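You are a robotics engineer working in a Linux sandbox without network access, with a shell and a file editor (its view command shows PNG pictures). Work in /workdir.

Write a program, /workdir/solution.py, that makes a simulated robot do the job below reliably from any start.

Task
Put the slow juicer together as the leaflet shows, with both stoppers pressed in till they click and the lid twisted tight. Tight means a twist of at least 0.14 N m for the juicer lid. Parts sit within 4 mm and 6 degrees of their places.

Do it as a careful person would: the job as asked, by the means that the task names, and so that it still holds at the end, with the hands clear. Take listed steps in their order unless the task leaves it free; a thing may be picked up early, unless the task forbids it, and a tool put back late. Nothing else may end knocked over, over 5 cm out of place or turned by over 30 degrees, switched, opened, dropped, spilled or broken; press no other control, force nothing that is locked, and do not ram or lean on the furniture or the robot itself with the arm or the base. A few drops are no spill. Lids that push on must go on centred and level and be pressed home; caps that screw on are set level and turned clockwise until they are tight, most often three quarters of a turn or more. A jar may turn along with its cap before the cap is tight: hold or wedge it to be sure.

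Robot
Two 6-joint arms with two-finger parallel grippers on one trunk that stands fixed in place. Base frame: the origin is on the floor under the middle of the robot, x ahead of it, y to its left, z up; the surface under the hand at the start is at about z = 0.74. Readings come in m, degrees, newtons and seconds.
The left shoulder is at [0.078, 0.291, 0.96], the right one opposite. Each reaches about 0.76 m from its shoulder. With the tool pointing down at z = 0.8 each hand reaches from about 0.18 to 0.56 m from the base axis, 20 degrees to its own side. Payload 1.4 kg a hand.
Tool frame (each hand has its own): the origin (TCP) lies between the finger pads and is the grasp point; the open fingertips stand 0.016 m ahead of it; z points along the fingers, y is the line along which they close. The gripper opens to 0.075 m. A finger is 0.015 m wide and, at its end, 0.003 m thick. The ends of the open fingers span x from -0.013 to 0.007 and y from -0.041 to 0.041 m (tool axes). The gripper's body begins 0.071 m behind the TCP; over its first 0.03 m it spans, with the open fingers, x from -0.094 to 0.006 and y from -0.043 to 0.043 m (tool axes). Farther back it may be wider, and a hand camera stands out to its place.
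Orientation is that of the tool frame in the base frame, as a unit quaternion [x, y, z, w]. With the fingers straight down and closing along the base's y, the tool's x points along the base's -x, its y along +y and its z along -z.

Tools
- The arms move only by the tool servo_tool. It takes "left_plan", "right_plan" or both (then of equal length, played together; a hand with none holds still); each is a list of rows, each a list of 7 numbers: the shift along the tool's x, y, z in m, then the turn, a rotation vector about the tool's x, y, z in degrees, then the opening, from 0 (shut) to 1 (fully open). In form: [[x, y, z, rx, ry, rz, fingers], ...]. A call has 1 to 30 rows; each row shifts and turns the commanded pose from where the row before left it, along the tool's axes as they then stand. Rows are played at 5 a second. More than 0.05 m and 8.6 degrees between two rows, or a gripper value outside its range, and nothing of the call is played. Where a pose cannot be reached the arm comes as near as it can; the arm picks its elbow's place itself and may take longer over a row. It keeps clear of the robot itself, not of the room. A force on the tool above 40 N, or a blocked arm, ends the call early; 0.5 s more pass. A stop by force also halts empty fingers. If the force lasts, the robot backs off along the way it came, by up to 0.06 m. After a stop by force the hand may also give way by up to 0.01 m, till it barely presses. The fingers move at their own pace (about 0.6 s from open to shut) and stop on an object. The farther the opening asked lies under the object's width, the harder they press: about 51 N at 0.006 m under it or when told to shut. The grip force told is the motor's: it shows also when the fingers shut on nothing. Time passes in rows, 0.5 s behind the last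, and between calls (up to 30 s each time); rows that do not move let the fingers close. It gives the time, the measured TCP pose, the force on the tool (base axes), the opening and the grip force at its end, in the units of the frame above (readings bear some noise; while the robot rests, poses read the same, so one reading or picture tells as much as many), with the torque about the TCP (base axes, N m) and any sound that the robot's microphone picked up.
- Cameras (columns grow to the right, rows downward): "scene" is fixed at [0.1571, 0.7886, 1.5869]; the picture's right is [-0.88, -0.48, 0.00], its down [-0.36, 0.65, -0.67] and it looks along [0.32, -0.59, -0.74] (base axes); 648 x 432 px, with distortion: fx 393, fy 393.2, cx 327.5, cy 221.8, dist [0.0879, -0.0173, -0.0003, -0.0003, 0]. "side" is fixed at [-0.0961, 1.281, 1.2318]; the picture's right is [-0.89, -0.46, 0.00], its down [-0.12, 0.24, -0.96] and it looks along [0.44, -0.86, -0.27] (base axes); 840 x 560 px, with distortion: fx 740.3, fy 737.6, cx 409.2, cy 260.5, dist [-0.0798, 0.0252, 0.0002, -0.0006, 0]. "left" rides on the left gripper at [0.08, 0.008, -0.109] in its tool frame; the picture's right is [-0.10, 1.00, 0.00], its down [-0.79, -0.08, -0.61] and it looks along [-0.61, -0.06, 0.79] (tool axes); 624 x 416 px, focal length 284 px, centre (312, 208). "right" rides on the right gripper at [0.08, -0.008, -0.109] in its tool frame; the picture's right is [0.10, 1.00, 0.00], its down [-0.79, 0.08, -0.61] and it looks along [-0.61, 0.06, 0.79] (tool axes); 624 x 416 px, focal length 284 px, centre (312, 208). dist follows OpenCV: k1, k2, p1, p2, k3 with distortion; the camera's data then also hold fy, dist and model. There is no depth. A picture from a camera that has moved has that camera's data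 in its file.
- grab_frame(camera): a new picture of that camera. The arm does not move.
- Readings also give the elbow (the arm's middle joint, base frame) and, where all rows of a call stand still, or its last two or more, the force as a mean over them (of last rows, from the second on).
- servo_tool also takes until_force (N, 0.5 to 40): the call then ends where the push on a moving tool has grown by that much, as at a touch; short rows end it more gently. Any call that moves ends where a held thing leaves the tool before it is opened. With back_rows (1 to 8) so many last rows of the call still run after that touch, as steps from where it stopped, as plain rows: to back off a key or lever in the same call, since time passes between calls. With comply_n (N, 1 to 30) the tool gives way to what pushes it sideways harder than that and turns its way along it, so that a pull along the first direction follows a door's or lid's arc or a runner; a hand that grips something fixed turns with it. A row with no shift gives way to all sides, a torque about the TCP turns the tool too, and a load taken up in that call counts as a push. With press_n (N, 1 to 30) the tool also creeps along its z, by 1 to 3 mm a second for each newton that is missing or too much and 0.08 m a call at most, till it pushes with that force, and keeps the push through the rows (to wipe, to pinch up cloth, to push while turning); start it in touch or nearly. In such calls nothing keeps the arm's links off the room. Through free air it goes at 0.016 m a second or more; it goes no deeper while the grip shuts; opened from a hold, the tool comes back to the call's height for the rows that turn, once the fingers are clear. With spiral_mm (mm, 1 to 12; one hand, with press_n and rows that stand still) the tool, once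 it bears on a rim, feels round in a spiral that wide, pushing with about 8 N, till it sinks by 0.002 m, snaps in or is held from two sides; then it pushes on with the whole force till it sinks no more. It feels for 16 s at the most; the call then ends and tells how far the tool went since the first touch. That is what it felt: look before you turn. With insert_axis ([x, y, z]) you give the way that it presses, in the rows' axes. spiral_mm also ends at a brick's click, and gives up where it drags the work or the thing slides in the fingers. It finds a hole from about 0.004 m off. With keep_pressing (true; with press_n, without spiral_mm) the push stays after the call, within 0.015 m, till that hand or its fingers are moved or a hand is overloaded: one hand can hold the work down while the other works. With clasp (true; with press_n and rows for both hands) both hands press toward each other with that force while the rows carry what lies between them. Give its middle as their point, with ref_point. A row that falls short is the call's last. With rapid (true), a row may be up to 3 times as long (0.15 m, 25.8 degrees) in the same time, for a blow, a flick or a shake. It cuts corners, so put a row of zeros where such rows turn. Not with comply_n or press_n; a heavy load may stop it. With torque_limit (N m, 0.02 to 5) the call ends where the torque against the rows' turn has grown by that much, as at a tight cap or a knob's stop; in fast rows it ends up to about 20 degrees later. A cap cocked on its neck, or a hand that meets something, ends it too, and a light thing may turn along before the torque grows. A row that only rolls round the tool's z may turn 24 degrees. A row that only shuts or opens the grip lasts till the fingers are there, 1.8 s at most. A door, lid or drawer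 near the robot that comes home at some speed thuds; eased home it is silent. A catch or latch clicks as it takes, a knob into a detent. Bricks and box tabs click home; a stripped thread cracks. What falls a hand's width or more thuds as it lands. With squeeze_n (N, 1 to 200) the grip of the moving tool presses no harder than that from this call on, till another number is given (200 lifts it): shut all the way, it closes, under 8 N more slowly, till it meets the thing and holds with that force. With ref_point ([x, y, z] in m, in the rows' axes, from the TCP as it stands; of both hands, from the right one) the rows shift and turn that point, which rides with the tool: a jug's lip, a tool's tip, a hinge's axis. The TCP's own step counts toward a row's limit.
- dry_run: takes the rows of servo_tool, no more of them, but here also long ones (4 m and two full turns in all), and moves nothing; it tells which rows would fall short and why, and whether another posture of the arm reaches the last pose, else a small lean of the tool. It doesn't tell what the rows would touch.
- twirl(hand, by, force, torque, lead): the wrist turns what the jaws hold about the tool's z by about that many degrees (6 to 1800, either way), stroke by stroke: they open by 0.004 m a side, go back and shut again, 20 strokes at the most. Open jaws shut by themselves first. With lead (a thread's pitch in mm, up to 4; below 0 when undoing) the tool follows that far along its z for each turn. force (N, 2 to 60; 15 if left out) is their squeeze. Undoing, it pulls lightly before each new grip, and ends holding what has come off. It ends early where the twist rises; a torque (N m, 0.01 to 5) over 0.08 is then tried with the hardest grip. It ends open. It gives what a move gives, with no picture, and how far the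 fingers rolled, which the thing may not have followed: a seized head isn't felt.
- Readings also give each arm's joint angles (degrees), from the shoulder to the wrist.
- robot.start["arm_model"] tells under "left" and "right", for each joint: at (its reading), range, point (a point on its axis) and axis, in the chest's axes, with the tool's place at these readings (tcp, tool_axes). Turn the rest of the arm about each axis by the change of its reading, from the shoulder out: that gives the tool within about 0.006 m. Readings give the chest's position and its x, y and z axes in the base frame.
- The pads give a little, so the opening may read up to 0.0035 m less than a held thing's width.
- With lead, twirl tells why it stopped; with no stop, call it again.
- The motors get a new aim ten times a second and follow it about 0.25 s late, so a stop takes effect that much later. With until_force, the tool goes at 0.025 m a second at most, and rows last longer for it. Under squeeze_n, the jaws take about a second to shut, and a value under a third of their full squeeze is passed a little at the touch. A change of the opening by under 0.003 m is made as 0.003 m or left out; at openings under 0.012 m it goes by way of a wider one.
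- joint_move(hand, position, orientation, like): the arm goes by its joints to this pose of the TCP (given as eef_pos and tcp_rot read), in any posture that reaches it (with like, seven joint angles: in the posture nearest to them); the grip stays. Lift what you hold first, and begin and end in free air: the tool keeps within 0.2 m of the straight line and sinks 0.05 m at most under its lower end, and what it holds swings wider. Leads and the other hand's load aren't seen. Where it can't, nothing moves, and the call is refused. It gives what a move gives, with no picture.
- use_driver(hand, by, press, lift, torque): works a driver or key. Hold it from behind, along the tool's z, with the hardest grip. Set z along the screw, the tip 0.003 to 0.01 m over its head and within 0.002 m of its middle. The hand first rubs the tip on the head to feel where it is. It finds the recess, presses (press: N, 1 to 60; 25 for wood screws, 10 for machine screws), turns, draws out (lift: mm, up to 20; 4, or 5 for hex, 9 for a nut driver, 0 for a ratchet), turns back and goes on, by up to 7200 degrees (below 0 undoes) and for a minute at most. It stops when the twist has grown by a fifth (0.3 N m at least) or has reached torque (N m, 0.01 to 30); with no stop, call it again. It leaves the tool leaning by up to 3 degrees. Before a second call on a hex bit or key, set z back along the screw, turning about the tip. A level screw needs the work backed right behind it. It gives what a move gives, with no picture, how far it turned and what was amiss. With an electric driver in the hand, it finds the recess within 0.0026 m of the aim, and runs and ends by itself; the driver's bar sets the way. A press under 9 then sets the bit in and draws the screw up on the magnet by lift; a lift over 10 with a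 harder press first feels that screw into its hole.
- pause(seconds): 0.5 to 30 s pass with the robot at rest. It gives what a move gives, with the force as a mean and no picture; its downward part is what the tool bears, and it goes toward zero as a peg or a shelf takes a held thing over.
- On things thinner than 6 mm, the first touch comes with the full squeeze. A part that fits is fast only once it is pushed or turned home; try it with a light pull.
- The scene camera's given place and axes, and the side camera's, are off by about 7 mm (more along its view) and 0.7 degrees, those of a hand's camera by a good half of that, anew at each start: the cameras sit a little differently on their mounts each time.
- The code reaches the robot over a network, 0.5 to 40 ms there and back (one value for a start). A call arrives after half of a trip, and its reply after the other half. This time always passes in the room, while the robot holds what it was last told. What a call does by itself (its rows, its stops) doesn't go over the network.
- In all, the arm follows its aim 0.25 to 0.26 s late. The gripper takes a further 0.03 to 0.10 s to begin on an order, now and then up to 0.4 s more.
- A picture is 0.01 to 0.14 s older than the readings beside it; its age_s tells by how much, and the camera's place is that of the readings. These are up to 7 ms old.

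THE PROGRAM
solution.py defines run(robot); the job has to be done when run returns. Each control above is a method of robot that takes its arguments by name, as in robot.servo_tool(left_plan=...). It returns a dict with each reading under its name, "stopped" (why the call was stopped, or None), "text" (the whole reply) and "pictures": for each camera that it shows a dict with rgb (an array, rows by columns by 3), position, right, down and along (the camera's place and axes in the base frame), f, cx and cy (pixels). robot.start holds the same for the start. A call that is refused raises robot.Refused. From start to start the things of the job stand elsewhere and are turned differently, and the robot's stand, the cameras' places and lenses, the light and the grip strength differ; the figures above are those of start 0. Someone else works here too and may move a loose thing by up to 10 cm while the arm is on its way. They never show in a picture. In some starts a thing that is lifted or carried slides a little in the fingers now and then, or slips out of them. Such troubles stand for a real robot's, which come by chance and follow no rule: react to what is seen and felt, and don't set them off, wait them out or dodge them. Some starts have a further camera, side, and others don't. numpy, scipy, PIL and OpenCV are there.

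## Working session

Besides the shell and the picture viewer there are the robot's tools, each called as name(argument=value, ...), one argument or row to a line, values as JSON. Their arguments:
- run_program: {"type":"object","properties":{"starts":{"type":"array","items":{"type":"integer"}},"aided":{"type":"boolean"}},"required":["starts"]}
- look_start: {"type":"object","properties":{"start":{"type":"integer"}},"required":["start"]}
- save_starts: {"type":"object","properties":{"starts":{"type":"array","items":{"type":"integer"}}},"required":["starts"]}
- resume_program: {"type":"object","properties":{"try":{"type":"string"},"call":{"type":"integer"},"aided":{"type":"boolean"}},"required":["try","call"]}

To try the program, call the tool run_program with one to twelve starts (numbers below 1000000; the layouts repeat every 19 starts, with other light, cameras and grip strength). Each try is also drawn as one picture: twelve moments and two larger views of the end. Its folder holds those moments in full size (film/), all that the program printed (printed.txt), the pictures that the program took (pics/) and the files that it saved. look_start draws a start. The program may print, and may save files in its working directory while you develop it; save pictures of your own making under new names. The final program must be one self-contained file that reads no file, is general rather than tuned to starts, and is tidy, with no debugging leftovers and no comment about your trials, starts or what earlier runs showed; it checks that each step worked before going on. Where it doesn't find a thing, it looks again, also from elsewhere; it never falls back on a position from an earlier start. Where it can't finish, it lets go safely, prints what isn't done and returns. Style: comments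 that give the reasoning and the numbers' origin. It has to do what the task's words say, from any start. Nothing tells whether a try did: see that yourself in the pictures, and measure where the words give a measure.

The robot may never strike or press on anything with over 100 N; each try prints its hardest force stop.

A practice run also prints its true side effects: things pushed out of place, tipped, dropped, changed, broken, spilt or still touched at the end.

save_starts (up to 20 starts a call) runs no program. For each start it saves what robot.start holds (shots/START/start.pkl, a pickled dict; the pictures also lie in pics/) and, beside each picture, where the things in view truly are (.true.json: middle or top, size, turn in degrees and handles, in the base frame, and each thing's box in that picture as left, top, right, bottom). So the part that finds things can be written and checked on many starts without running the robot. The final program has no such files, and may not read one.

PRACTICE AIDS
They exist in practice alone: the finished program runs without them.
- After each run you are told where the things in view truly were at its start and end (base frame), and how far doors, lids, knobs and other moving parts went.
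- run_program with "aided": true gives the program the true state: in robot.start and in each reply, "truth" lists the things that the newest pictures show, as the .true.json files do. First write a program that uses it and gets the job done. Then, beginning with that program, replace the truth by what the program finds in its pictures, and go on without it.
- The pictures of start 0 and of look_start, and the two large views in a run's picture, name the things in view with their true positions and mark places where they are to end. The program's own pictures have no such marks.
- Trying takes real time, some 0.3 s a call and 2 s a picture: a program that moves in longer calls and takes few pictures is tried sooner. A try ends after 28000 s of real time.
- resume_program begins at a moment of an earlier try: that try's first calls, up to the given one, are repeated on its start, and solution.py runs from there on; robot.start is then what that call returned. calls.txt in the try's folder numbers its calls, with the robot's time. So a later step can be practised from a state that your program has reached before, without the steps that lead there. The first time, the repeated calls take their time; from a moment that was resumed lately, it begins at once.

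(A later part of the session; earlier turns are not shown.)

View /workdir/tmp/m0.png

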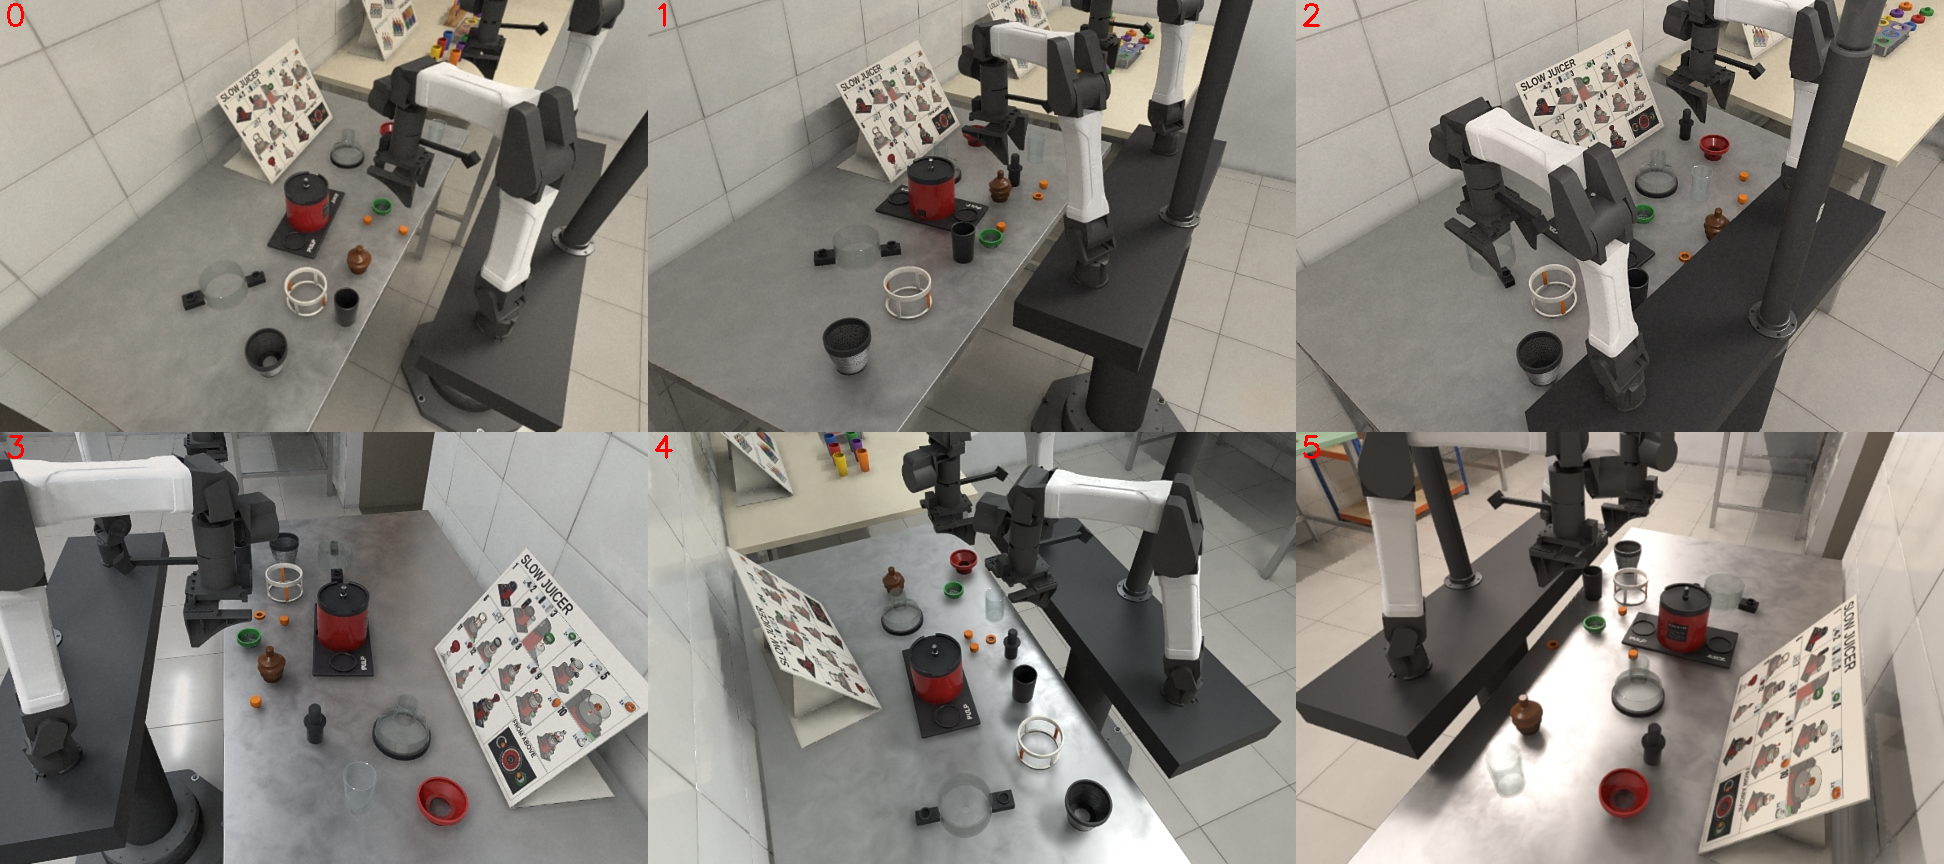

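View /workdir/tmp/m1.png

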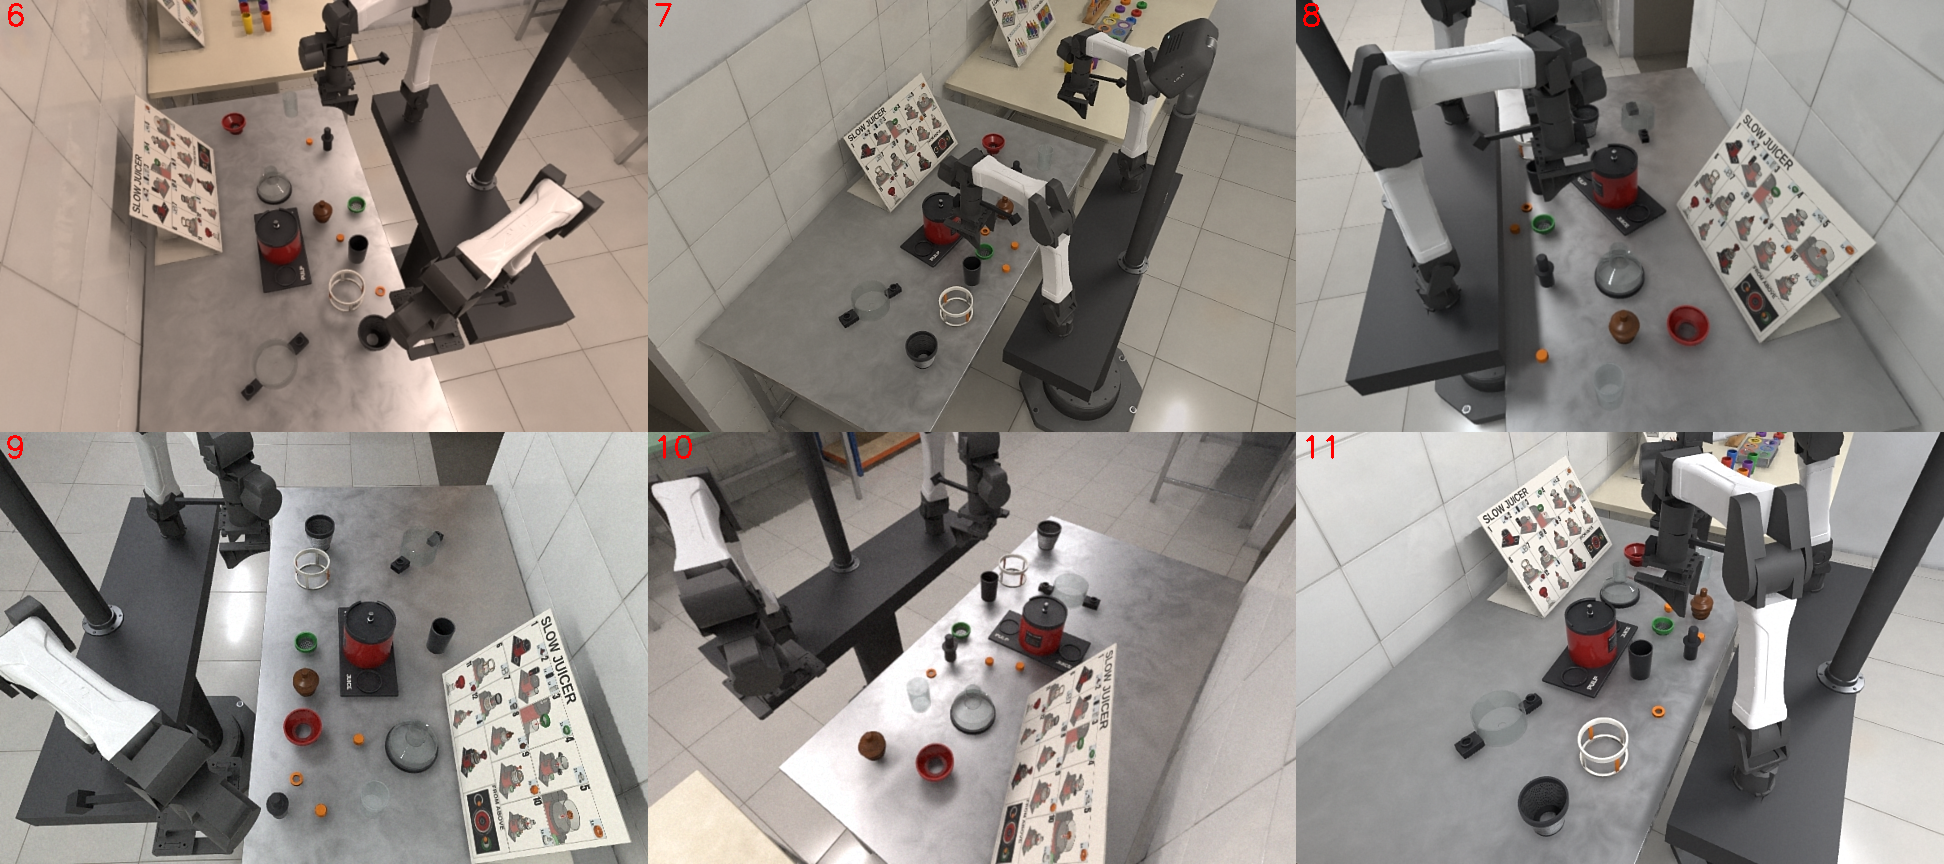

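View /workdir/tmp/m2.png

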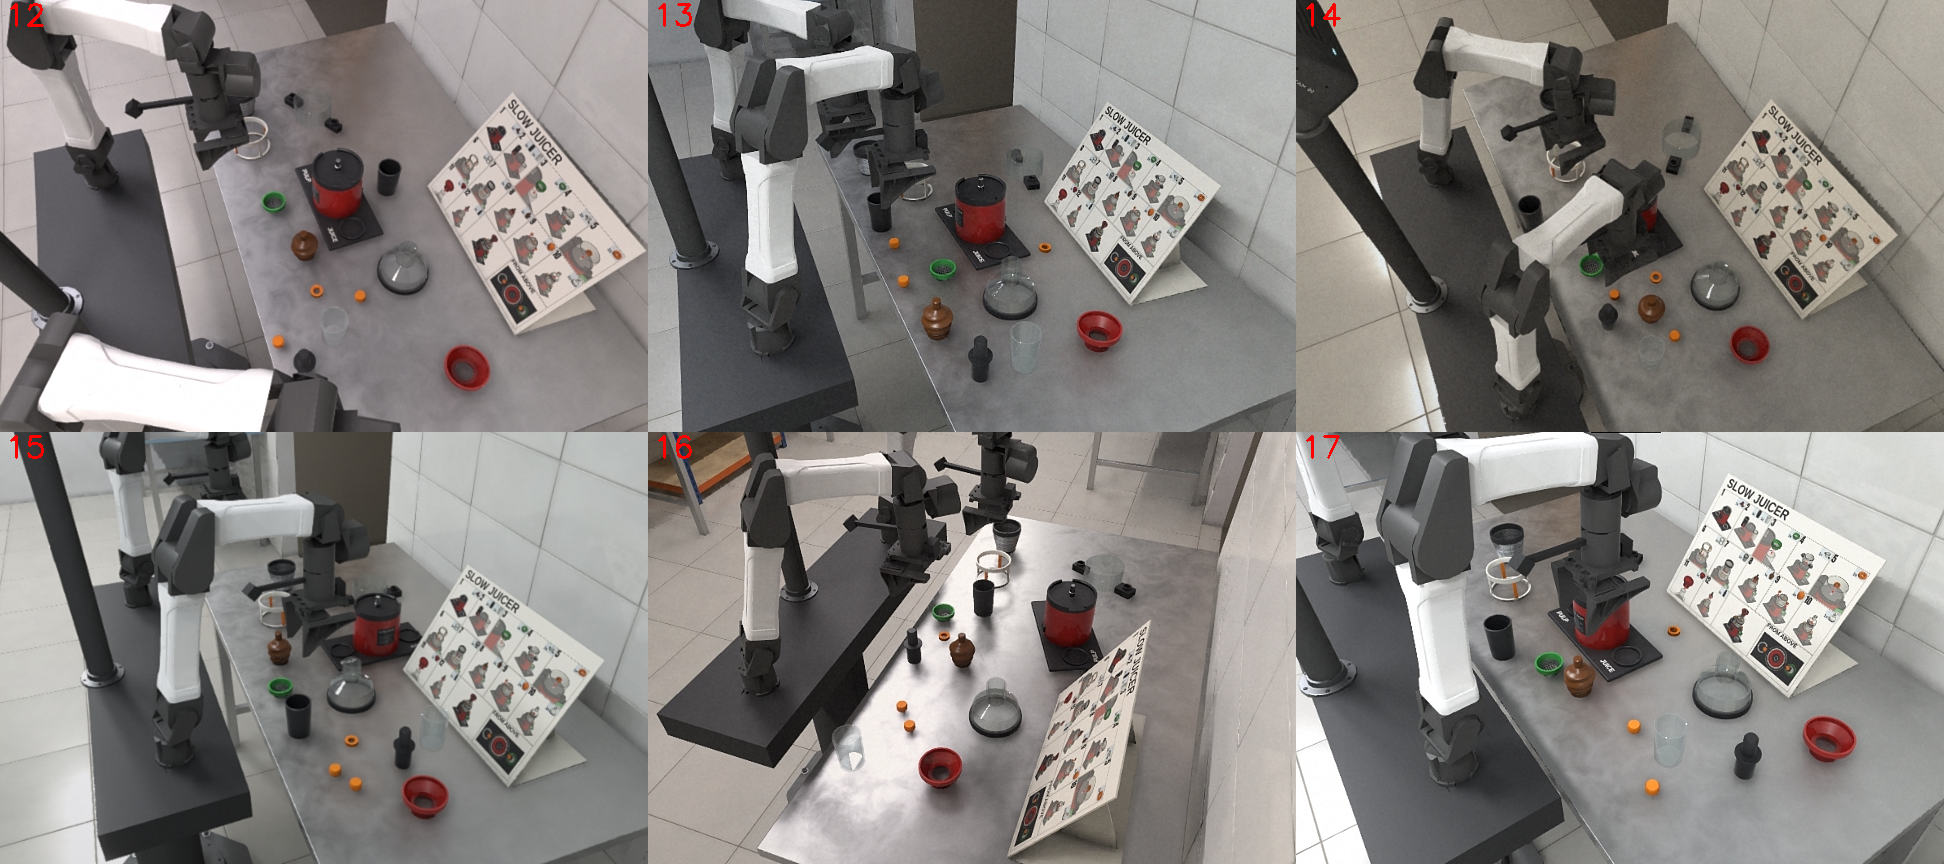

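```bash
cd /workdir; cat > truthlib.py <<'E'
import json,glob
def truth(i):
    d={}
    for f in glob.glob(f'/workdir/shots/{i}/pics/*.true.json'):
        for t in json.load(open(f))['things']:
            d[(t['name'],tuple(t['centre']))]=t
    return [d[k] for k in sorted(d)]
E
python3 -c "
from truthlib import *
import numpy as np
names={}
for i in range(19):
    for t in truth(i):
        names.setdefault(t['name'],[]).append((i,t['centre'][0],t['centre'][1],t['yaw'],tuple(t['size']),t['foot_top_z'][0]))
for n,v in names.items():
    a=np.array([x[1:4] for x in v])
    print(n,len(v),'x',a[:,0].min(),a[:,0].max(),'y',a[:,1].min(),a[:,1].max(),set(x[4] for x in v),set(x[5] for x in v))
for n in ['juicer base','juicer bowl','juicer leaflet','wiper cage']:
    print(n,[x[:4] for x in names[n]])
"
```

```text
auger 19 x 0.222 0.495 y -0.393 0.232 {(0.06, 0.06, 0.088)} {0.74}
cup sieve 19 x 0.234 0.427 y -0.293 0.179 {(0.058, 0.057, 0.025)} {0.74}
hopper 19 x 0.27 0.674 y -0.541 -0.235 {(0.085, 0.085, 0.044)} {0.74}
juice cup 19 x 0.249 0.577 y -0.534 -0.164 {(0.057, 0.056, 0.085)} {0.74}
juicer base 19 x 0.427 0.621 y -0.052 0.209 {(0.27, 0.14, 0.157)} {0.74}
juicer bowl 19 x 0.494 0.807 y 0.186 0.468 {(0.2, 0.108, 0.058)} {0.74}
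juicer lid 19 x 0.414 0.656 y -0.343 -0.065 {(0.117, 0.117, 0.105)} {0.74}
juicing screen 19 x 0.242 0.49 y 0.055 0.619 {(0.086, 0.086, 0.078)} {0.74}
pulp cup 19 x 0.204 0.751 y -0.199 0.409 {(0.057, 0.056, 0.085)} {0.74}
pusher 19 x 0.249 0.53 y -0.512 -0.014 {(0.044, 0.044, 0.096)} {0.74}
shaft seal 19 x 0.2 0.684 y -0.345 0.234 {(0.028, 0.027, 0.008)} {0.74}
spout stopper 38 x 0.184 0.555 y -0.456 0.161 {(0.024, 0.024, 0.02)} {0.74}
wiper cage 19 x 0.252 0.482 y 0.178 0.432 {(0.099, 0.099, 0.066)} {0.74}
juicer leaflet 1 x 0.71 0.71 y -0.307 -0.307 {(0.42, 0.193, 0.265)} {0.74}
juicer base [(0, 0.589, 0.145, -80.0), (1, 0.55, 0.101, 5.0), (2, 0.427, -0.013, 178.0), (3, 0.591, 0.053, 81.0), (4, 0.497, 0.002, -98.0), (5, 0.49, 0.11, 1.0), (6, 0.576, 0.033, -91.0), (7, 0.555, 0.076, -99.0), (8, 0.456, 0.019, -65.0), (9, 0.57, -0.01, -90.0), (10, 0.549, 0.17, 5.0), (11, 0.501, 0.04, -89.0), (12, 0.57, 0.14, -90.0), (13, 0.57, -0.01, -90.0), (14, 0.471, 0.059, -86.0), (15, 0.621, 0.042, 1.0), (16, 0.583, 0.209, 116.0), (17, 0.472, -0.052, -91.0), (18, 0.512, 0.089, -84.0)]
juicer bowl [(0, 0.642, 0.453, -129.0), (1, 0.602, 0.351, -140.0), (2, 0.57, 0.186, 164.0), (3, 0.635, 0.39, 83.0), (4, 0.554, 0.313, -12.0), (5, 0.554, 0.325, 171.0), (6, 0.642, 0.364, 32.0), (7, 0.597, 0.425, -113.0), (8, 0.59, 0.328, -89.0), (9, 0.739, 0.33, 42.0), (10, 0.53, 0.393, -171.0), (11, 0.577, 0.321, -111.0), (12, 0.615, 0.454, -61.0), (13, 0.807, 0.211, 78.0), (14, 0.694, 0.221, 48.0), (15, 0.712, 0.285, 178.0), (16, 0.623, 0.468, 154.0), (17, 0.663, 0.227, 120.0), (18, 0.494, 0.364, 58.0)]
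juicer leaflet [(2, 0.71, -0.307, -91.0)]
wiper cage [(0, 0.454, 0.376, -88.0), (1, 0.407, 0.432, -82.0), (2, 0.371, 0.178, -109.0), (3, 0.472, 0.267, 1.0), (4, 0.353, 0.253, -81.0), (5, 0.304, 0.252, -89.0), (6, 0.421, 0.222, -91.0), (7, 0.363, 0.328, -107.0), (8, 0.252, 0.265, 131.0), (9, 0.429, 0.241, -107.0), (10, 0.331, 0.37, 70.0), (11, 0.342, 0.299, -119.0), (12, 0.416, 0.394, -73.0), (13, 0.482, 0.232, 115.0), (14, 0.377, 0.28, -72.0), (15, 0.418, 0.274, 5.0), (16, 0.326, 0.377, -5.0), (17, 0.379, 0.223, -8.0), (18, 0.306, 0.292, 135.0)]
```

```bash
cd /workdir; cat > solution.py <<'E'
import numpy as np, cv2, pickle
from scipy.spatial.transform import Rotation as Rot
DOWN=np.diag([-1.,1,-1])
def pose(r,h): return np.array(r[h+'_eef_pos']),Rot.from_quat(r[h+'_tcp_rot']).as_matrix()
def rows(p0,R0,p1,R1,g,step=0.04,ang=8):
    rv=Rot.from_matrix(R0.T@R1).as_rotvec()
    n=int(max(1,np.ceil(np.linalg.norm(p1-p0)/step),np.ceil(np.degrees(np.linalg.norm(rv))/ang)))
    out=[];R=R0
    for i in range(n):
        out.append(list(R.T@(p1-p0)/n)+list(np.degrees(rv)/n)+[g]); R=R@Rot.from_rotvec(rv/n).as_matrix()
    return [[float(x) for x in r] for r in out]
def run(robot):
    h='right'
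    p,R=pose(robot.start,h)
    print([a for a in dir(robot) if not a.startswith('_')])
    n=np.array([-0.89,0,0.45]);up=np.array([0.45,0,0.89]);c=np.array([0.68,-0.307,0.873])
    for v in [0.085,0.0,-0.085]:
      for u in [0.14,0.0,-0.14]:
        R1=Rot.from_euler('y',-45,degrees=True).as_matrix()@DOWN
        cam=c+up*v+np.array([0,u,0])+n*0.19
        p1=cam-R1@np.array([0.08,-0.008,-0.109])
        pl=rows(p,R,p1,R1,1.0)
        if v==0.085 and u==0.14: print(robot.dry_run(right_plan=pl))
        r=robot.servo_tool(right_plan=pl)
        print(p1,r['text'],list(r['pictures']),list(r))
        p,R=p1,R1
        r=robot.grab_frame(camera=h)
        print(r['text'][:200],list(r))
E
```

```text
(no output)
```

run_program(
  starts=[2],
  aided=true,
)

```text
start 2: the program ran to its end; ended at 15 s after 19 calls; force stops 0; side effects: none; picture: runs/002_start2/film.png
truly, at the start (base frame, m): juicer base middle [0.427, -0.013, 0.818], turned 178.0 degrees; juice cup middle [0.338, -0.319, 0.783], turned -7.0 degrees; pulp cup middle [0.233, 0.068, 0.783], turned -161.0 degrees; cup sieve middle [0.394, -0.155, 0.752], turned 126.0 degrees; juicer bowl middle [0.57, 0.186, 0.769], turned 164.0 degrees; shaft seal middle [0.232, -0.115, 0.744], turned 64.0 degrees; wiper cage middle [0.371, 0.178, 0.773], turned -109.0 degrees; juicing screen middle [0.257, 0.319, 0.779], turned 79.0 degrees; auger middle [0.222, -0.224, 0.784], turned -154.0 degrees; hopper middle [0.415, -0.494, 0.762], turned 29.0 degrees; pusher middle [0.529, -0.512, 0.788], turned 108.0 degrees; spout stopper middle [0.289, -0.456, 0.75], turned 8.0 degrees; spout stopper middle [0.24, -0.374, 0.75], turned 159.0 degrees; juicer lid middle [0.456, -0.285,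 0.792], turned -169.0 degrees; juicer leaflet middle [0.71, -0.307, 0.873], turned -91.0 degrees
truly, at the end (base frame, m): juicer base middle [0.427, -0.013, 0.818], turned 178.0 degrees; juice cup middle [0.338, -0.319, 0.783], turned -7.0 degrees; pulp cup middle [0.233, 0.068, 0.783], turned -161.0 degrees; cup sieve middle [0.394, -0.155, 0.752], turned 126.0 degrees; juicer bowl middle [0.57, 0.186, 0.769], turned 164.0 degrees; shaft seal middle [0.232, -0.115, 0.744], turned 64.0 degrees; wiper cage middle [0.371, 0.178, 0.773], turned -109.0 degrees; juicing screen middle [0.257, 0.319, 0.779], turned 79.0 degrees; auger middle [0.222, -0.224, 0.784], turned -154.0 degrees; hopper middle [0.415, -0.494, 0.762], turned 29.0 degrees; pusher middle [0.529, -0.512, 0.788], turned 108.0 degrees; spout stopper middle [0.289, -0.456, 0.75], turned 8.0 degrees; spout stopper middle [0.24, -0.374, 0.75], turned 159.0 degrees; juicer lid middle [0.456, -0.285, 0.792], turned -169.0 degrees; juicer leaflet middle [0.71, -0.307, 0.873], turned -91.0 degrees
02, 0.001]
left_wrist_force: [0.2, -0.2, 0.0]
left_ft_torque: [0.0, 0.02, 0.03]
left_finger_gap: 0.075
left_finger_force: 0.0
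left_joint angles: [0.1, 5.0, 0.0, 88.8, 86.1, 89.8, -0.1]
left_elbow: [0.1029, 0.2999, 1.2229]
right_eef_pos: [0.4986, -0.2828, 0.8778]
right_tcp_rot: [0.001, 0.953, 0.0, 0.302]
right_wrist_force: [4.8, -0.3, -0.4]
right_ft_torque: [-0.01, 0.0, -0.05]
right_finger_gap: 0.075
right_finger_force: 0.1
right_joint angles: [2.6, 19.7, 0.0, 109.7, 15.5, 91.5, 2.2]
right_elbow: [0.169, -0.2951, 1.2089]
right joints allow a turn about the tool's z of: [120.0, -120.0]
chest position: [-0.0001, -0.0001, 0.9599]
chest axes: [[1.0, 0.0, 0.0], [0.0, 1.0, 0.0], [0.0, 0.0, 1.0]] [] ['stopped', 'text', 'time', 'left_eef_pos', 'left_tcp_rot', 'left_wrist_force', 'left_ft_torque', 'left_finger_gap', 'left_finger_force', 'left_joint angles', 'left_elbow', 'right_eef_pos', 'right_tcp_rot', 'right_wrist_force', 'right_ft_torque', 'right_finger_gap', 'right_finger_force', 'right_joint angles', 'right_elbow', "right joints allow a turn about the tool's z of", 'chest position', 'chest axes', 'truth', 'pictures']
taken ['stopped', 'text', 'taken', 'truth', 'pictures']
[ 0.60629318 -0.439       0.8623439 ] time: 14.9
left_eef_pos: [0.3078, 0.2991, 1.0264]
left_tcp_rot: [0.002, 1.0, -0.002, 0.001]
left_wrist_force: [0.0, 0.3, -0.9]
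left_ft_torque: [0.0, 0.03, 0.0]
left_finger_gap: 0.075
left_finger_force: 0.0
left_joint angles: [0.1, 5.0, 0.0, 88.8, 86.1, 89.8, -0.1]
left_elbow: [0.1029, 0.2999, 1.2229]
right_eef_pos: [0.5005, -0.4229, 0.8801]
right_tcp_rot: [0.001, 0.952, -0.001, 0.305]
right_wrist_force: [-3.4, 1.8, -0.5]
right_ft_torque: [0.0, -0.05, -0.03]
right_finger_gap: 0.075
right_finger_force: 0.0
right_joint angles: [-17.9, 23.6, 0.0, 103.4, 18.8, 79.8, -14.6]
right_elbow: [0.1801, -0.3389, 1.2019]
right joints allow a turn about the tool's z of: [130.0, -100.0]
chest position: [-0.0001, -0.0001, 0.9599]
chest axes: [[1.0, 0.0, 0.0], [0.0, 1.0, 0.0], [0.0, 0.0, 1.0]] [] ['stopped', 'text', 'time', 'left_eef_pos', 'left_tcp_rot', 'left_wrist_force', 'left_ft_torque', 'left_finger_gap', 'left_finger_force', 'left_joint angles', 'left_elbow', 'right_eef_pos', 'right_tcp_rot', 'right_wrist_force', 'right_ft_torque', 'right_finger_gap', 'right_finger_force', 'right_joint angles', 'right_elbow', "right joints allow a turn about the tool's z of", 'chest position', 'chest axes', 'truth', 'pictures']
taken ['stopped', 'text', 'taken', 'truth', 'pictures']
```

```bash
cd /workdir; ls -R runs | head -70; head -c 5000 runs/002_start2/printed.txt; cat runs/002_start2/calls.txt | head -30; grep -E "^\[|right_eef|right_tcp|right_joint" runs/002_start2/printed.txt
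```

```text
runs:
002_start2

runs/002_start2:
calls.txt
film
film.png
pics
printed.txt
solution.py

runs/002_start2/film:
00_0s.png
01_0s.png
02_5s.png
03_5s.png
04_5s.png
05_5s.png
06_12s.png
07_12s.png
08_12s.png
09_12s.png
10_15s.png
11_15s.png

runs/002_start2/pics:
000_left.json
000_left.png
000_right.json
000_right.png
000_scene.json
000_scene.png
000_side.json
000_side.png
003_right.json
003_right.png
005_right.json
005_right.png
007_right.json
007_right.png
010_right.json
010_right.png
012_right.json
012_right.png
014_right.json
014_right.png
017_right.json
017_right.png
019_right.json
019_right.png
021_right.json
021_right.png
['Refused', 'start']
{'stopped': None, 'text': "right hand would fall short: row 9, 10 (row 9: the arm can't take that pose from this posture; short by 0.039 m and 4.0 degrees; no clear posture reaches the last pose from here; it does with the tool turned by [15.0, -21.0, 15.0] degrees about the base axes)", 'right hand would fall short': "row 9, 10 (row 9: the arm can't take that pose from this posture; short by 0.039 m and 4.0 degrees; no clear posture reaches the last pose from here; it does with the tool turned by [15.0, -21.0, 15.0] degrees about the base axes)", 'truth': [{'name': 'juicer base', 'centre': [0.427, -0.013, 0.818], 'size': [0.27, 0.14, 0.157], 'yaw': 178.0, 'tilt': 0, 'foot_top_z': [0.74, 0.897]}, {'name': 'juice cup', 'centre': [0.338, -0.319, 0.783], 'size': [0.057, 0.056, 0.085], 'yaw': -7.0, 'tilt': 0, 'foot_top_z': [0.74, 0.825]}, {'name': 'pulp cup', 'centre': [0.233, 0.068, 0.783], 'size': [0.057, 0.056, 0.085], 'yaw': -161.0, 'tilt': 0, 'foot_top_z': [0.74, 0.825]}, {'name': 'cup sieve', 'centre': [0.394, -0.155, 0.752], 'size': [0.058, 0.057, 0.025], 'yaw': 126.0, 'tilt': 0, 'foot_top_z': [0.74, 0.765]}, {'name':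 'juicer bowl', 'centre': [0.57, 0.186, 0.769], 'size': [0.2, 0.108, 0.058], 'yaw': 164.0, 'tilt': 0, 'foot_top_z': [0.74, 0.798]}, {'name': 'shaft seal', 'centre': [0.232, -0.115, 0.744], 'size': [0.028, 0.027, 0.008], 'yaw': 64.0, 'tilt': 0, 'foot_top_z': [0.74, 0.748]}, {'name': 'wiper cage', 'centre': [0.371, 0.178, 0.773], 'size': [0.099, 0.099, 0.066], 'yaw': -109.0, 'tilt': 0, 'foot_top_z': [0.74, 0.806]}, {'name': 'juicing screen', 'centre': [0.257, 0.319, 0.779], 'size': [0.086, 0.086, 0.078], 'yaw': 79.0, 'tilt': 0, 'foot_top_z': [0.74, 0.818]}, {'name': 'auger', 'centre': [0.222, -0.224, 0.784], 'size': [0.06, 0.06, 0.088], 'yaw': -154.0, 'tilt': 0, 'foot_top_z': [0.74, 0.828]}, {'name': 'hopper', 'centre': [0.415, -0.494, 0.762], 'size': [0.085, 0.085, 0.044], 'yaw': 29.0, 'tilt': 0, 'foot_top_z': [0.74, 0.784]}, {'name': 'pusher', 'centre': [0.529, -0.512, 0.788], 'size': [0.044, 0.044, 0.096], 'yaw': 108.0, 'tilt': 0, 'foot_top_z': [0.74, 0.836]}, {'name': 'spout stopper', 'centre': [0.289, -0.456, 0.75], 'size': [0.024, 0.024, 0.02], 'yaw': 8.0, 'tilt': 0, 'foot_top_z': [0.74, 0.76]}, {'name': 'spout stopper', 'centre': [0.24, -0.374, 0.75], 'size': [0.024, 0.024, 0.02], 'yaw': 159.0, 'tilt': 0, 'foot_top_z': [0.74, 0.76]}, {'name': 'juicer lid', 'centre': [0.456, -0.285, 0.792], 'size': [0.117, 0.117, 0.105], 'yaw': -169.0, 'tilt': 0, 'foot_top_z': [0.74, 0.845]}, {'name': 'juicer leaflet', 'centre': [0.71, -0.307, 0.873], 'size': [0.42, 0.193, 0.265], 'yaw': -91.0, 'tilt': 0, 'foot_top_z': [0.74, 1.005]}], 'pictures': {}}
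[ 0.68279318 -0.159       1.0136439 ] time: 2.4
left_eef_pos: [0.3078, 0.2991, 1.0264]
left_tcp_rot: [0.002, 1.0, -0.002, 0.001]
left_wrist_force: [-0.2, 0.8, -0.8]
left_ft_torque: [-0.05, 0.01, 0.03]
left_finger_gap: 0.075
left_finger_force: 0.0
left_joint angles: [0.1, 5.0, 0.0, 88.8, 86.1, 89.8, -0.1]
left_elbow: [0.1029, 0.2999, 1.2229]
right_eef_pos: [0.6038, -0.1877, 1.0178]
right_tcp_rot: [-0.001, 0.953, 0.002, 0.304]
right_wrist_force: [-0.7, -0.8, 1.1]
right_ft_torque: [0.0, -0.02, 0.0]
right_finger_gap: 0.075
right_finger_force: 0.0
right_joint angles: [13.0, 56.2, 0.0, 15.8, 73.2, 97.2, 10.6]
right_elbow: [0.2928, -0.2459, 1.107]
right hand out of reach, approached as far as the arm can: row 8 (row 8: the arm can't take that pose from this posture; short by 0.008 m and 1.0 degrees)
right joints allow a turn about the tool's z of: [110.0, -130.0]
chest position: [-0.0001, -0.0001, 0.9599]
chest axes: [[1.0, 0.0, 0.0], [0.0, 1.0, 0.0], [0.0, 0.0, 1.0]] [] ['stopped', 'text', 'time', 'left_eef_pos', 'left_tcp_rot', 'left_wrist_force', 'left_ft_torque', 'left_finger_gap', 'left_finger_force', 'left_joint angles', 'left_elbow', 'right_eef_pos', 'right_tcp_rot', 'right_wrist_force', 'right_ft_torque', 'right_finger_gap', 'right_finger_force', 'right_joint angles', 'right_elbow', 'right hand out of reach, approached as far as the arm can', "right joints allow a turn about the tool's z of", 'chest position', 'chest axes', 'truth', 'pictures']
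taken ['stopped', 'text', 'taken', 'truth', 'pictures']
[ 0.68279318 -0.299       1.0136439 ] time: 3.8
left_eef_pos: [0.3078, 0.2991, 1.0264]
left_tcp_rot: [0.002, 1.0, -0.002, 0.001]
left_wrist_force: [0.2, -0.3, -0.8]
left_ft_torque: [0.02, 0.04, 0.0]
left_finger_gap: 0.075
left_finger_force: 0.1
left_joint angles: [0.1, 5.0, 0.0, 88.8, 86.1, 89.8, -0.1]
left_elbow: [0.1029, 0.2999, 1.2229]
right_eef_pos: [0.601, -0.3294, 1.017]
right_tcp_rot: [0.001, 0.954, 0.0, 0.301]
right_wrist_force: [-4.9, 0.6, -2.8]
right_ft_torque: [0.03, 0.0, -0.1]
right_finger_gap: 0.075
right_finger_force: 0.1
right_joint angles: [-3.5, 44.3, 0.0, 38.6, 62.1, 88.0, -2.7]
right_elbow: [0.264, -0.3118, 1.1489]
right joints allow a turn about the tool's z of: [120.0, -110.0]
chest position: [-0.0001, -0.0001, 0.9599]
1 0.1 s dry_run
2 2.4 s servo_tool
3 2.5 s grab_frame
4 3.8 s servo_tool
5 3.8 s grab_frame
6 5.0 s servo_tool
7 5.0 s grab_frame
8 7.2 s servo_tool
9 7.2 s grab_frame
10 8.6 s servo_tool
11 8.6 s grab_frame
12 10.0 s servo_tool
13 10.0 s grab_frame
14 12.2 s servo_tool
15 12.2 s grab_frame
16 13.6 s servo_tool
17 13.6 s grab_frame
18 14.9 s servo_tool
19 15.0 s grab_frame
['Refused', 'start']
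[ 0.68279318 -0.159       1.0136439 ] time: 2.4
right_eef_pos: [0.6038, -0.1877, 1.0178]
right_tcp_rot: [-0.001, 0.953, 0.002, 0.304]
right_joint angles: [13.0, 56.2, 0.0, 15.8, 73.2, 97.2, 10.6]
chest axes: [[1.0, 0.0, 0.0], [0.0, 1.0, 0.0], [0.0, 0.0, 1.0]] [] ['stopped', 'text', 'time', 'left_eef_pos', 'left_tcp_rot', 'left_wrist_force', 'left_ft_torque', 'left_finger_gap', 'left_finger_force', 'left_joint angles', 'left_elbow', 'right_eef_pos', 'right_tcp_rot', 'right_wrist_force', 'right_ft_torque', 'right_finger_gap', 'right_finger_force', 'right_joint angles', 'right_elbow', 'right hand out of reach, approached as far as the arm can', "right joints allow a turn about the tool's z of", 'chest position', 'chest axes', 'truth', 'pictures']
[ 0.68279318 -0.299       1.0136439 ] time: 3.8
right_eef_pos: [0.601, -0.3294, 1.017]
right_tcp_rot: [0.001, 0.954, 0.0, 0.301]
right_joint angles: [-3.5, 44.3, 0.0, 38.6, 62.1, 88.0, -2.7]
chest axes: [[1.0, 0.0, 0.0], [0.0, 1.0, 0.0], [0.0, 0.0, 1.0]] [] ['stopped', 'text', 'time', 'left_eef_pos', 'left_tcp_rot', 'left_wrist_force', 'left_ft_torque', 'left_finger_gap', 'left_finger_force', 'left_joint angles', 'left_elbow', 'right_eef_pos', 'right_tcp_rot', 'right_wrist_force', 'right_ft_torque', 'right_finger_gap', 'right_finger_force', 'right_joint angles', 'right_elbow', "right joints allow a turn about the tool's z of", 'chest position', 'chest axes', 'truth', 'pictures']
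[ 0.68279318 -0.439       1.0136439 ] time: 5.0
right_eef_pos: [0.6003, -0.4232, 1.0148]
right_tcp_rot: [0.002, 0.954, 0.0, 0.3]
right_joint angles: [-14.4, 56.7, 0.0, 15.3, 73.9, 81.9, -11.6]
chest axes: [[1.0, 0.0, 0.0], [0.0, 1.0, 0.0], [0.0, 0.0, 1.0]] [] ['stopped', 'text', 'time', 'left_eef_pos', 'left_tcp_rot', 'left_wrist_force', 'left_ft_torque', 'left_finger_gap', 'left_finger_force', 'left_joint angles', 'left_elbow', 'right_eef_pos', 'right_tcp_rot', 'right_wrist_force', 'right_ft_torque', 'right_finger_gap', 'right_finger_force', 'right_joint angles', 'right_elbow', 'right hand out of reach, approached as far as the arm can', "right joints allow a turn about the tool's z of", 'chest position', 'chest axes', 'truth', 'pictures']
[ 0.64454318 -0.159       0.9379939 ] time: 7.2
right_eef_pos: [0.5488, -0.1432, 0.9492]
right_tcp_rot: [-0.001, 0.953, 0.001, 0.304]
right_joint angles: [20.1, 32.8, 0.0, 73.3, 40.2, 101.3, 16.5]
chest axes: [[1.0, 0.0, 0.0], [0.0, 1.0, 0.0], [0.0, 0.0, 1.0]] [] ['stopped', 'text', 'time', 'left_eef_pos', 'left_tcp_rot', 'left_wrist_force', 'left_ft_torque', 'left_finger_gap', 'left_finger_force', 'left_joint angles', 'left_elbow', 'right_eef_pos', 'right_tcp_rot', 'right_wrist_force', 'right_ft_torque', 'right_finger_gap', 'right_finger_force', 'right_joint angles', 'right_elbow', "right joints allow a turn about the tool's z of", 'chest position', 'chest axes', 'truth', 'pictures']
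[ 0.64454318 -0.299       0.9379939 ] time: 8.6
right_eef_pos: [0.5462, -0.2823, 0.9472]
right_tcp_rot: [0.001, 0.953, 0.0, 0.303]
right_joint angles: [2.4, 25.5, 0.0, 85.0, 34.3, 91.4, 2.0]
chest axes: [[1.0, 0.0, 0.0], [0.0, 1.0, 0.0], [0.0, 0.0, 1.0]] [] ['stopped', 'text', 'time', 'left_eef_pos', 'left_tcp_rot', 'left_wrist_force', 'left_ft_torque', 'left_finger_gap', 'left_finger_force', 'left_joint angles', 'left_elbow', 'right_eef_pos', 'right_tcp_rot', 'right_wrist_force', 'right_ft_torque', 'right_finger_gap', 'right_finger_force', 'right_joint angles', 'right_elbow', "right joints allow a turn about the tool's z of", 'chest position', 'chest axes', 'truth', 'pictures']
[ 0.64454318 -0.439       0.9379939 ] time: 10.0
right_eef_pos: [0.5493, -0.4234, 0.9501]
right_tcp_rot: [0.001, 0.953, 0.0, 0.304]
right_joint angles: [-16.0, 30.1, 0.0, 77.3, 38.2, 80.8, -13.1]
chest axes: [[1.0, 0.0, 0.0], [0.0, 1.0, 0.0], [0.0, 0.0, 1.0]] [] ['stopped', 'text', 'time', 'left_eef_pos', 'left_tcp_rot', 'left_wrist_force', 'left_ft_torque', 'left_finger_gap', 'left_finger_force', 'left_joint angles', 'left_elbow', 'right_eef_pos', 'right_tcp_rot', 'right_wrist_force', 'right_ft_torque', 'right_finger_gap', 'right_finger_force', 'right_joint angles', 'right_elbow', "right joints allow a turn about the tool's z of", 'chest position', 'chest axes', 'truth', 'pictures']
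[ 0.60629318 -0.159       0.8623439 ] time: 12.2
right_eef_pos: [0.4955, -0.1459, 0.8788]
right_tcp_rot: [-0.002, 0.953, 0.001, 0.302]
right_joint angles: [22.3, 25.2, 0.0, 101.1, 20.4, 102.5, 18.3]
chest axes: [[1.0, 0.0, 0.0], [0.0, 1.0, 0.0], [0.0, 0.0, 1.0]] [] ['stopped', 'text', 'time', 'left_eef_pos', 'left_tcp_rot', 'left_wrist_force', 'left_ft_torque', 'left_finger_gap', 'left_finger_force', 'left_joint angles', 'left_elbow', 'right_eef_pos', 'right_tcp_rot', 'right_wrist_force', 'right_ft_torque', 'right_finger_gap', 'right_finger_force', 'right_joint angles', 'right_elbow', "right joints allow a turn about the tool's z of", 'chest position', 'chest axes', 'truth', 'pictures']
[ 0.60629318 -0.299       0.8623439 ] time: 13.6
right_eef_pos: [0.4986, -0.2828, 0.8778]
right_tcp_rot: [0.001, 0.953, 0.0, 0.302]
right_joint angles: [2.6, 19.7, 0.0, 109.7, 15.5, 91.5, 2.2]
chest axes: [[1.0, 0.0, 0.0], [0.0, 1.0, 0.0], [0.0, 0.0, 1.0]] [] ['stopped', 'text', 'time', 'left_eef_pos', 'left_tcp_rot', 'left_wrist_force', 'left_ft_torque', 'left_finger_gap', 'left_finger_force', 'left_joint angles', 'left_elbow', 'right_eef_pos', 'right_tcp_rot', 'right_wrist_force', 'right_ft_torque', 'right_finger_gap', 'right_finger_force', 'right_joint angles', 'right_elbow', "right joints allow a turn about the tool's z of", 'chest position', 'chest axes', 'truth', 'pictures']
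[ 0.60629318 -0.439       0.8623439 ] time: 14.9
right_eef_pos: [0.5005, -0.4229, 0.8801]
right_tcp_rot: [0.001, 0.952, -0.001, 0.305]
right_joint angles: [-17.9, 23.6, 0.0, 103.4, 18.8, 79.8, -14.6]
chest axes: [[1.0, 0.0, 0.0], [0.0, 1.0, 0.0], [0.0, 0.0, 1.0]] [] ['stopped', 'text', 'time', 'left_eef_pos', 'left_tcp_rot', 'left_wrist_force', 'left_ft_torque', 'left_finger_gap', 'left_finger_force', 'left_joint angles', 'left_elbow', 'right_eef_pos', 'right_tcp_rot', 'right_wrist_force', 'right_ft_torque', 'right_finger_gap', 'right_finger_force', 'right_joint angles', 'right_elbow', "right joints allow a turn about the tool's z of", 'chest position', 'chest axes', 'truth', 'pictures']
```

View /workdir/runs/002_start2/film.png

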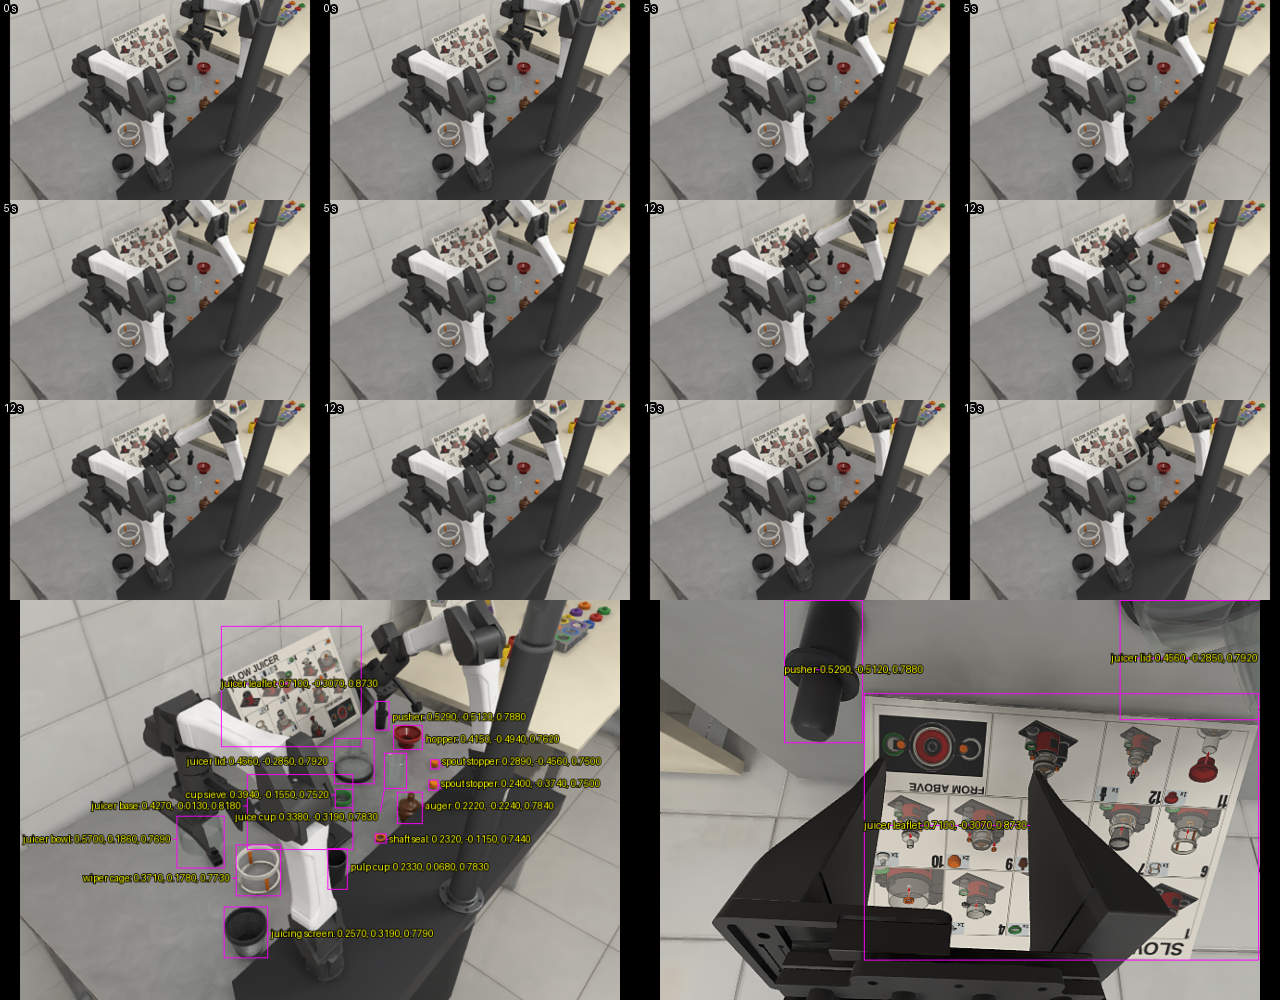

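```bash
cd /workdir; python3 -c "
import cv2,numpy as np
fs=['003','005','007','010','012','014','017','019','021']
ims=[cv2.imread(f'runs/002_start2/pics/{f}_right.png')[::-1,::-1] for f in fs]
cv2.imwrite('tmp/a.png',np.vstack([np.hstack(ims[r*3:r*3+3]) for r in range(3)]))
"
```

```text
(no output)
```

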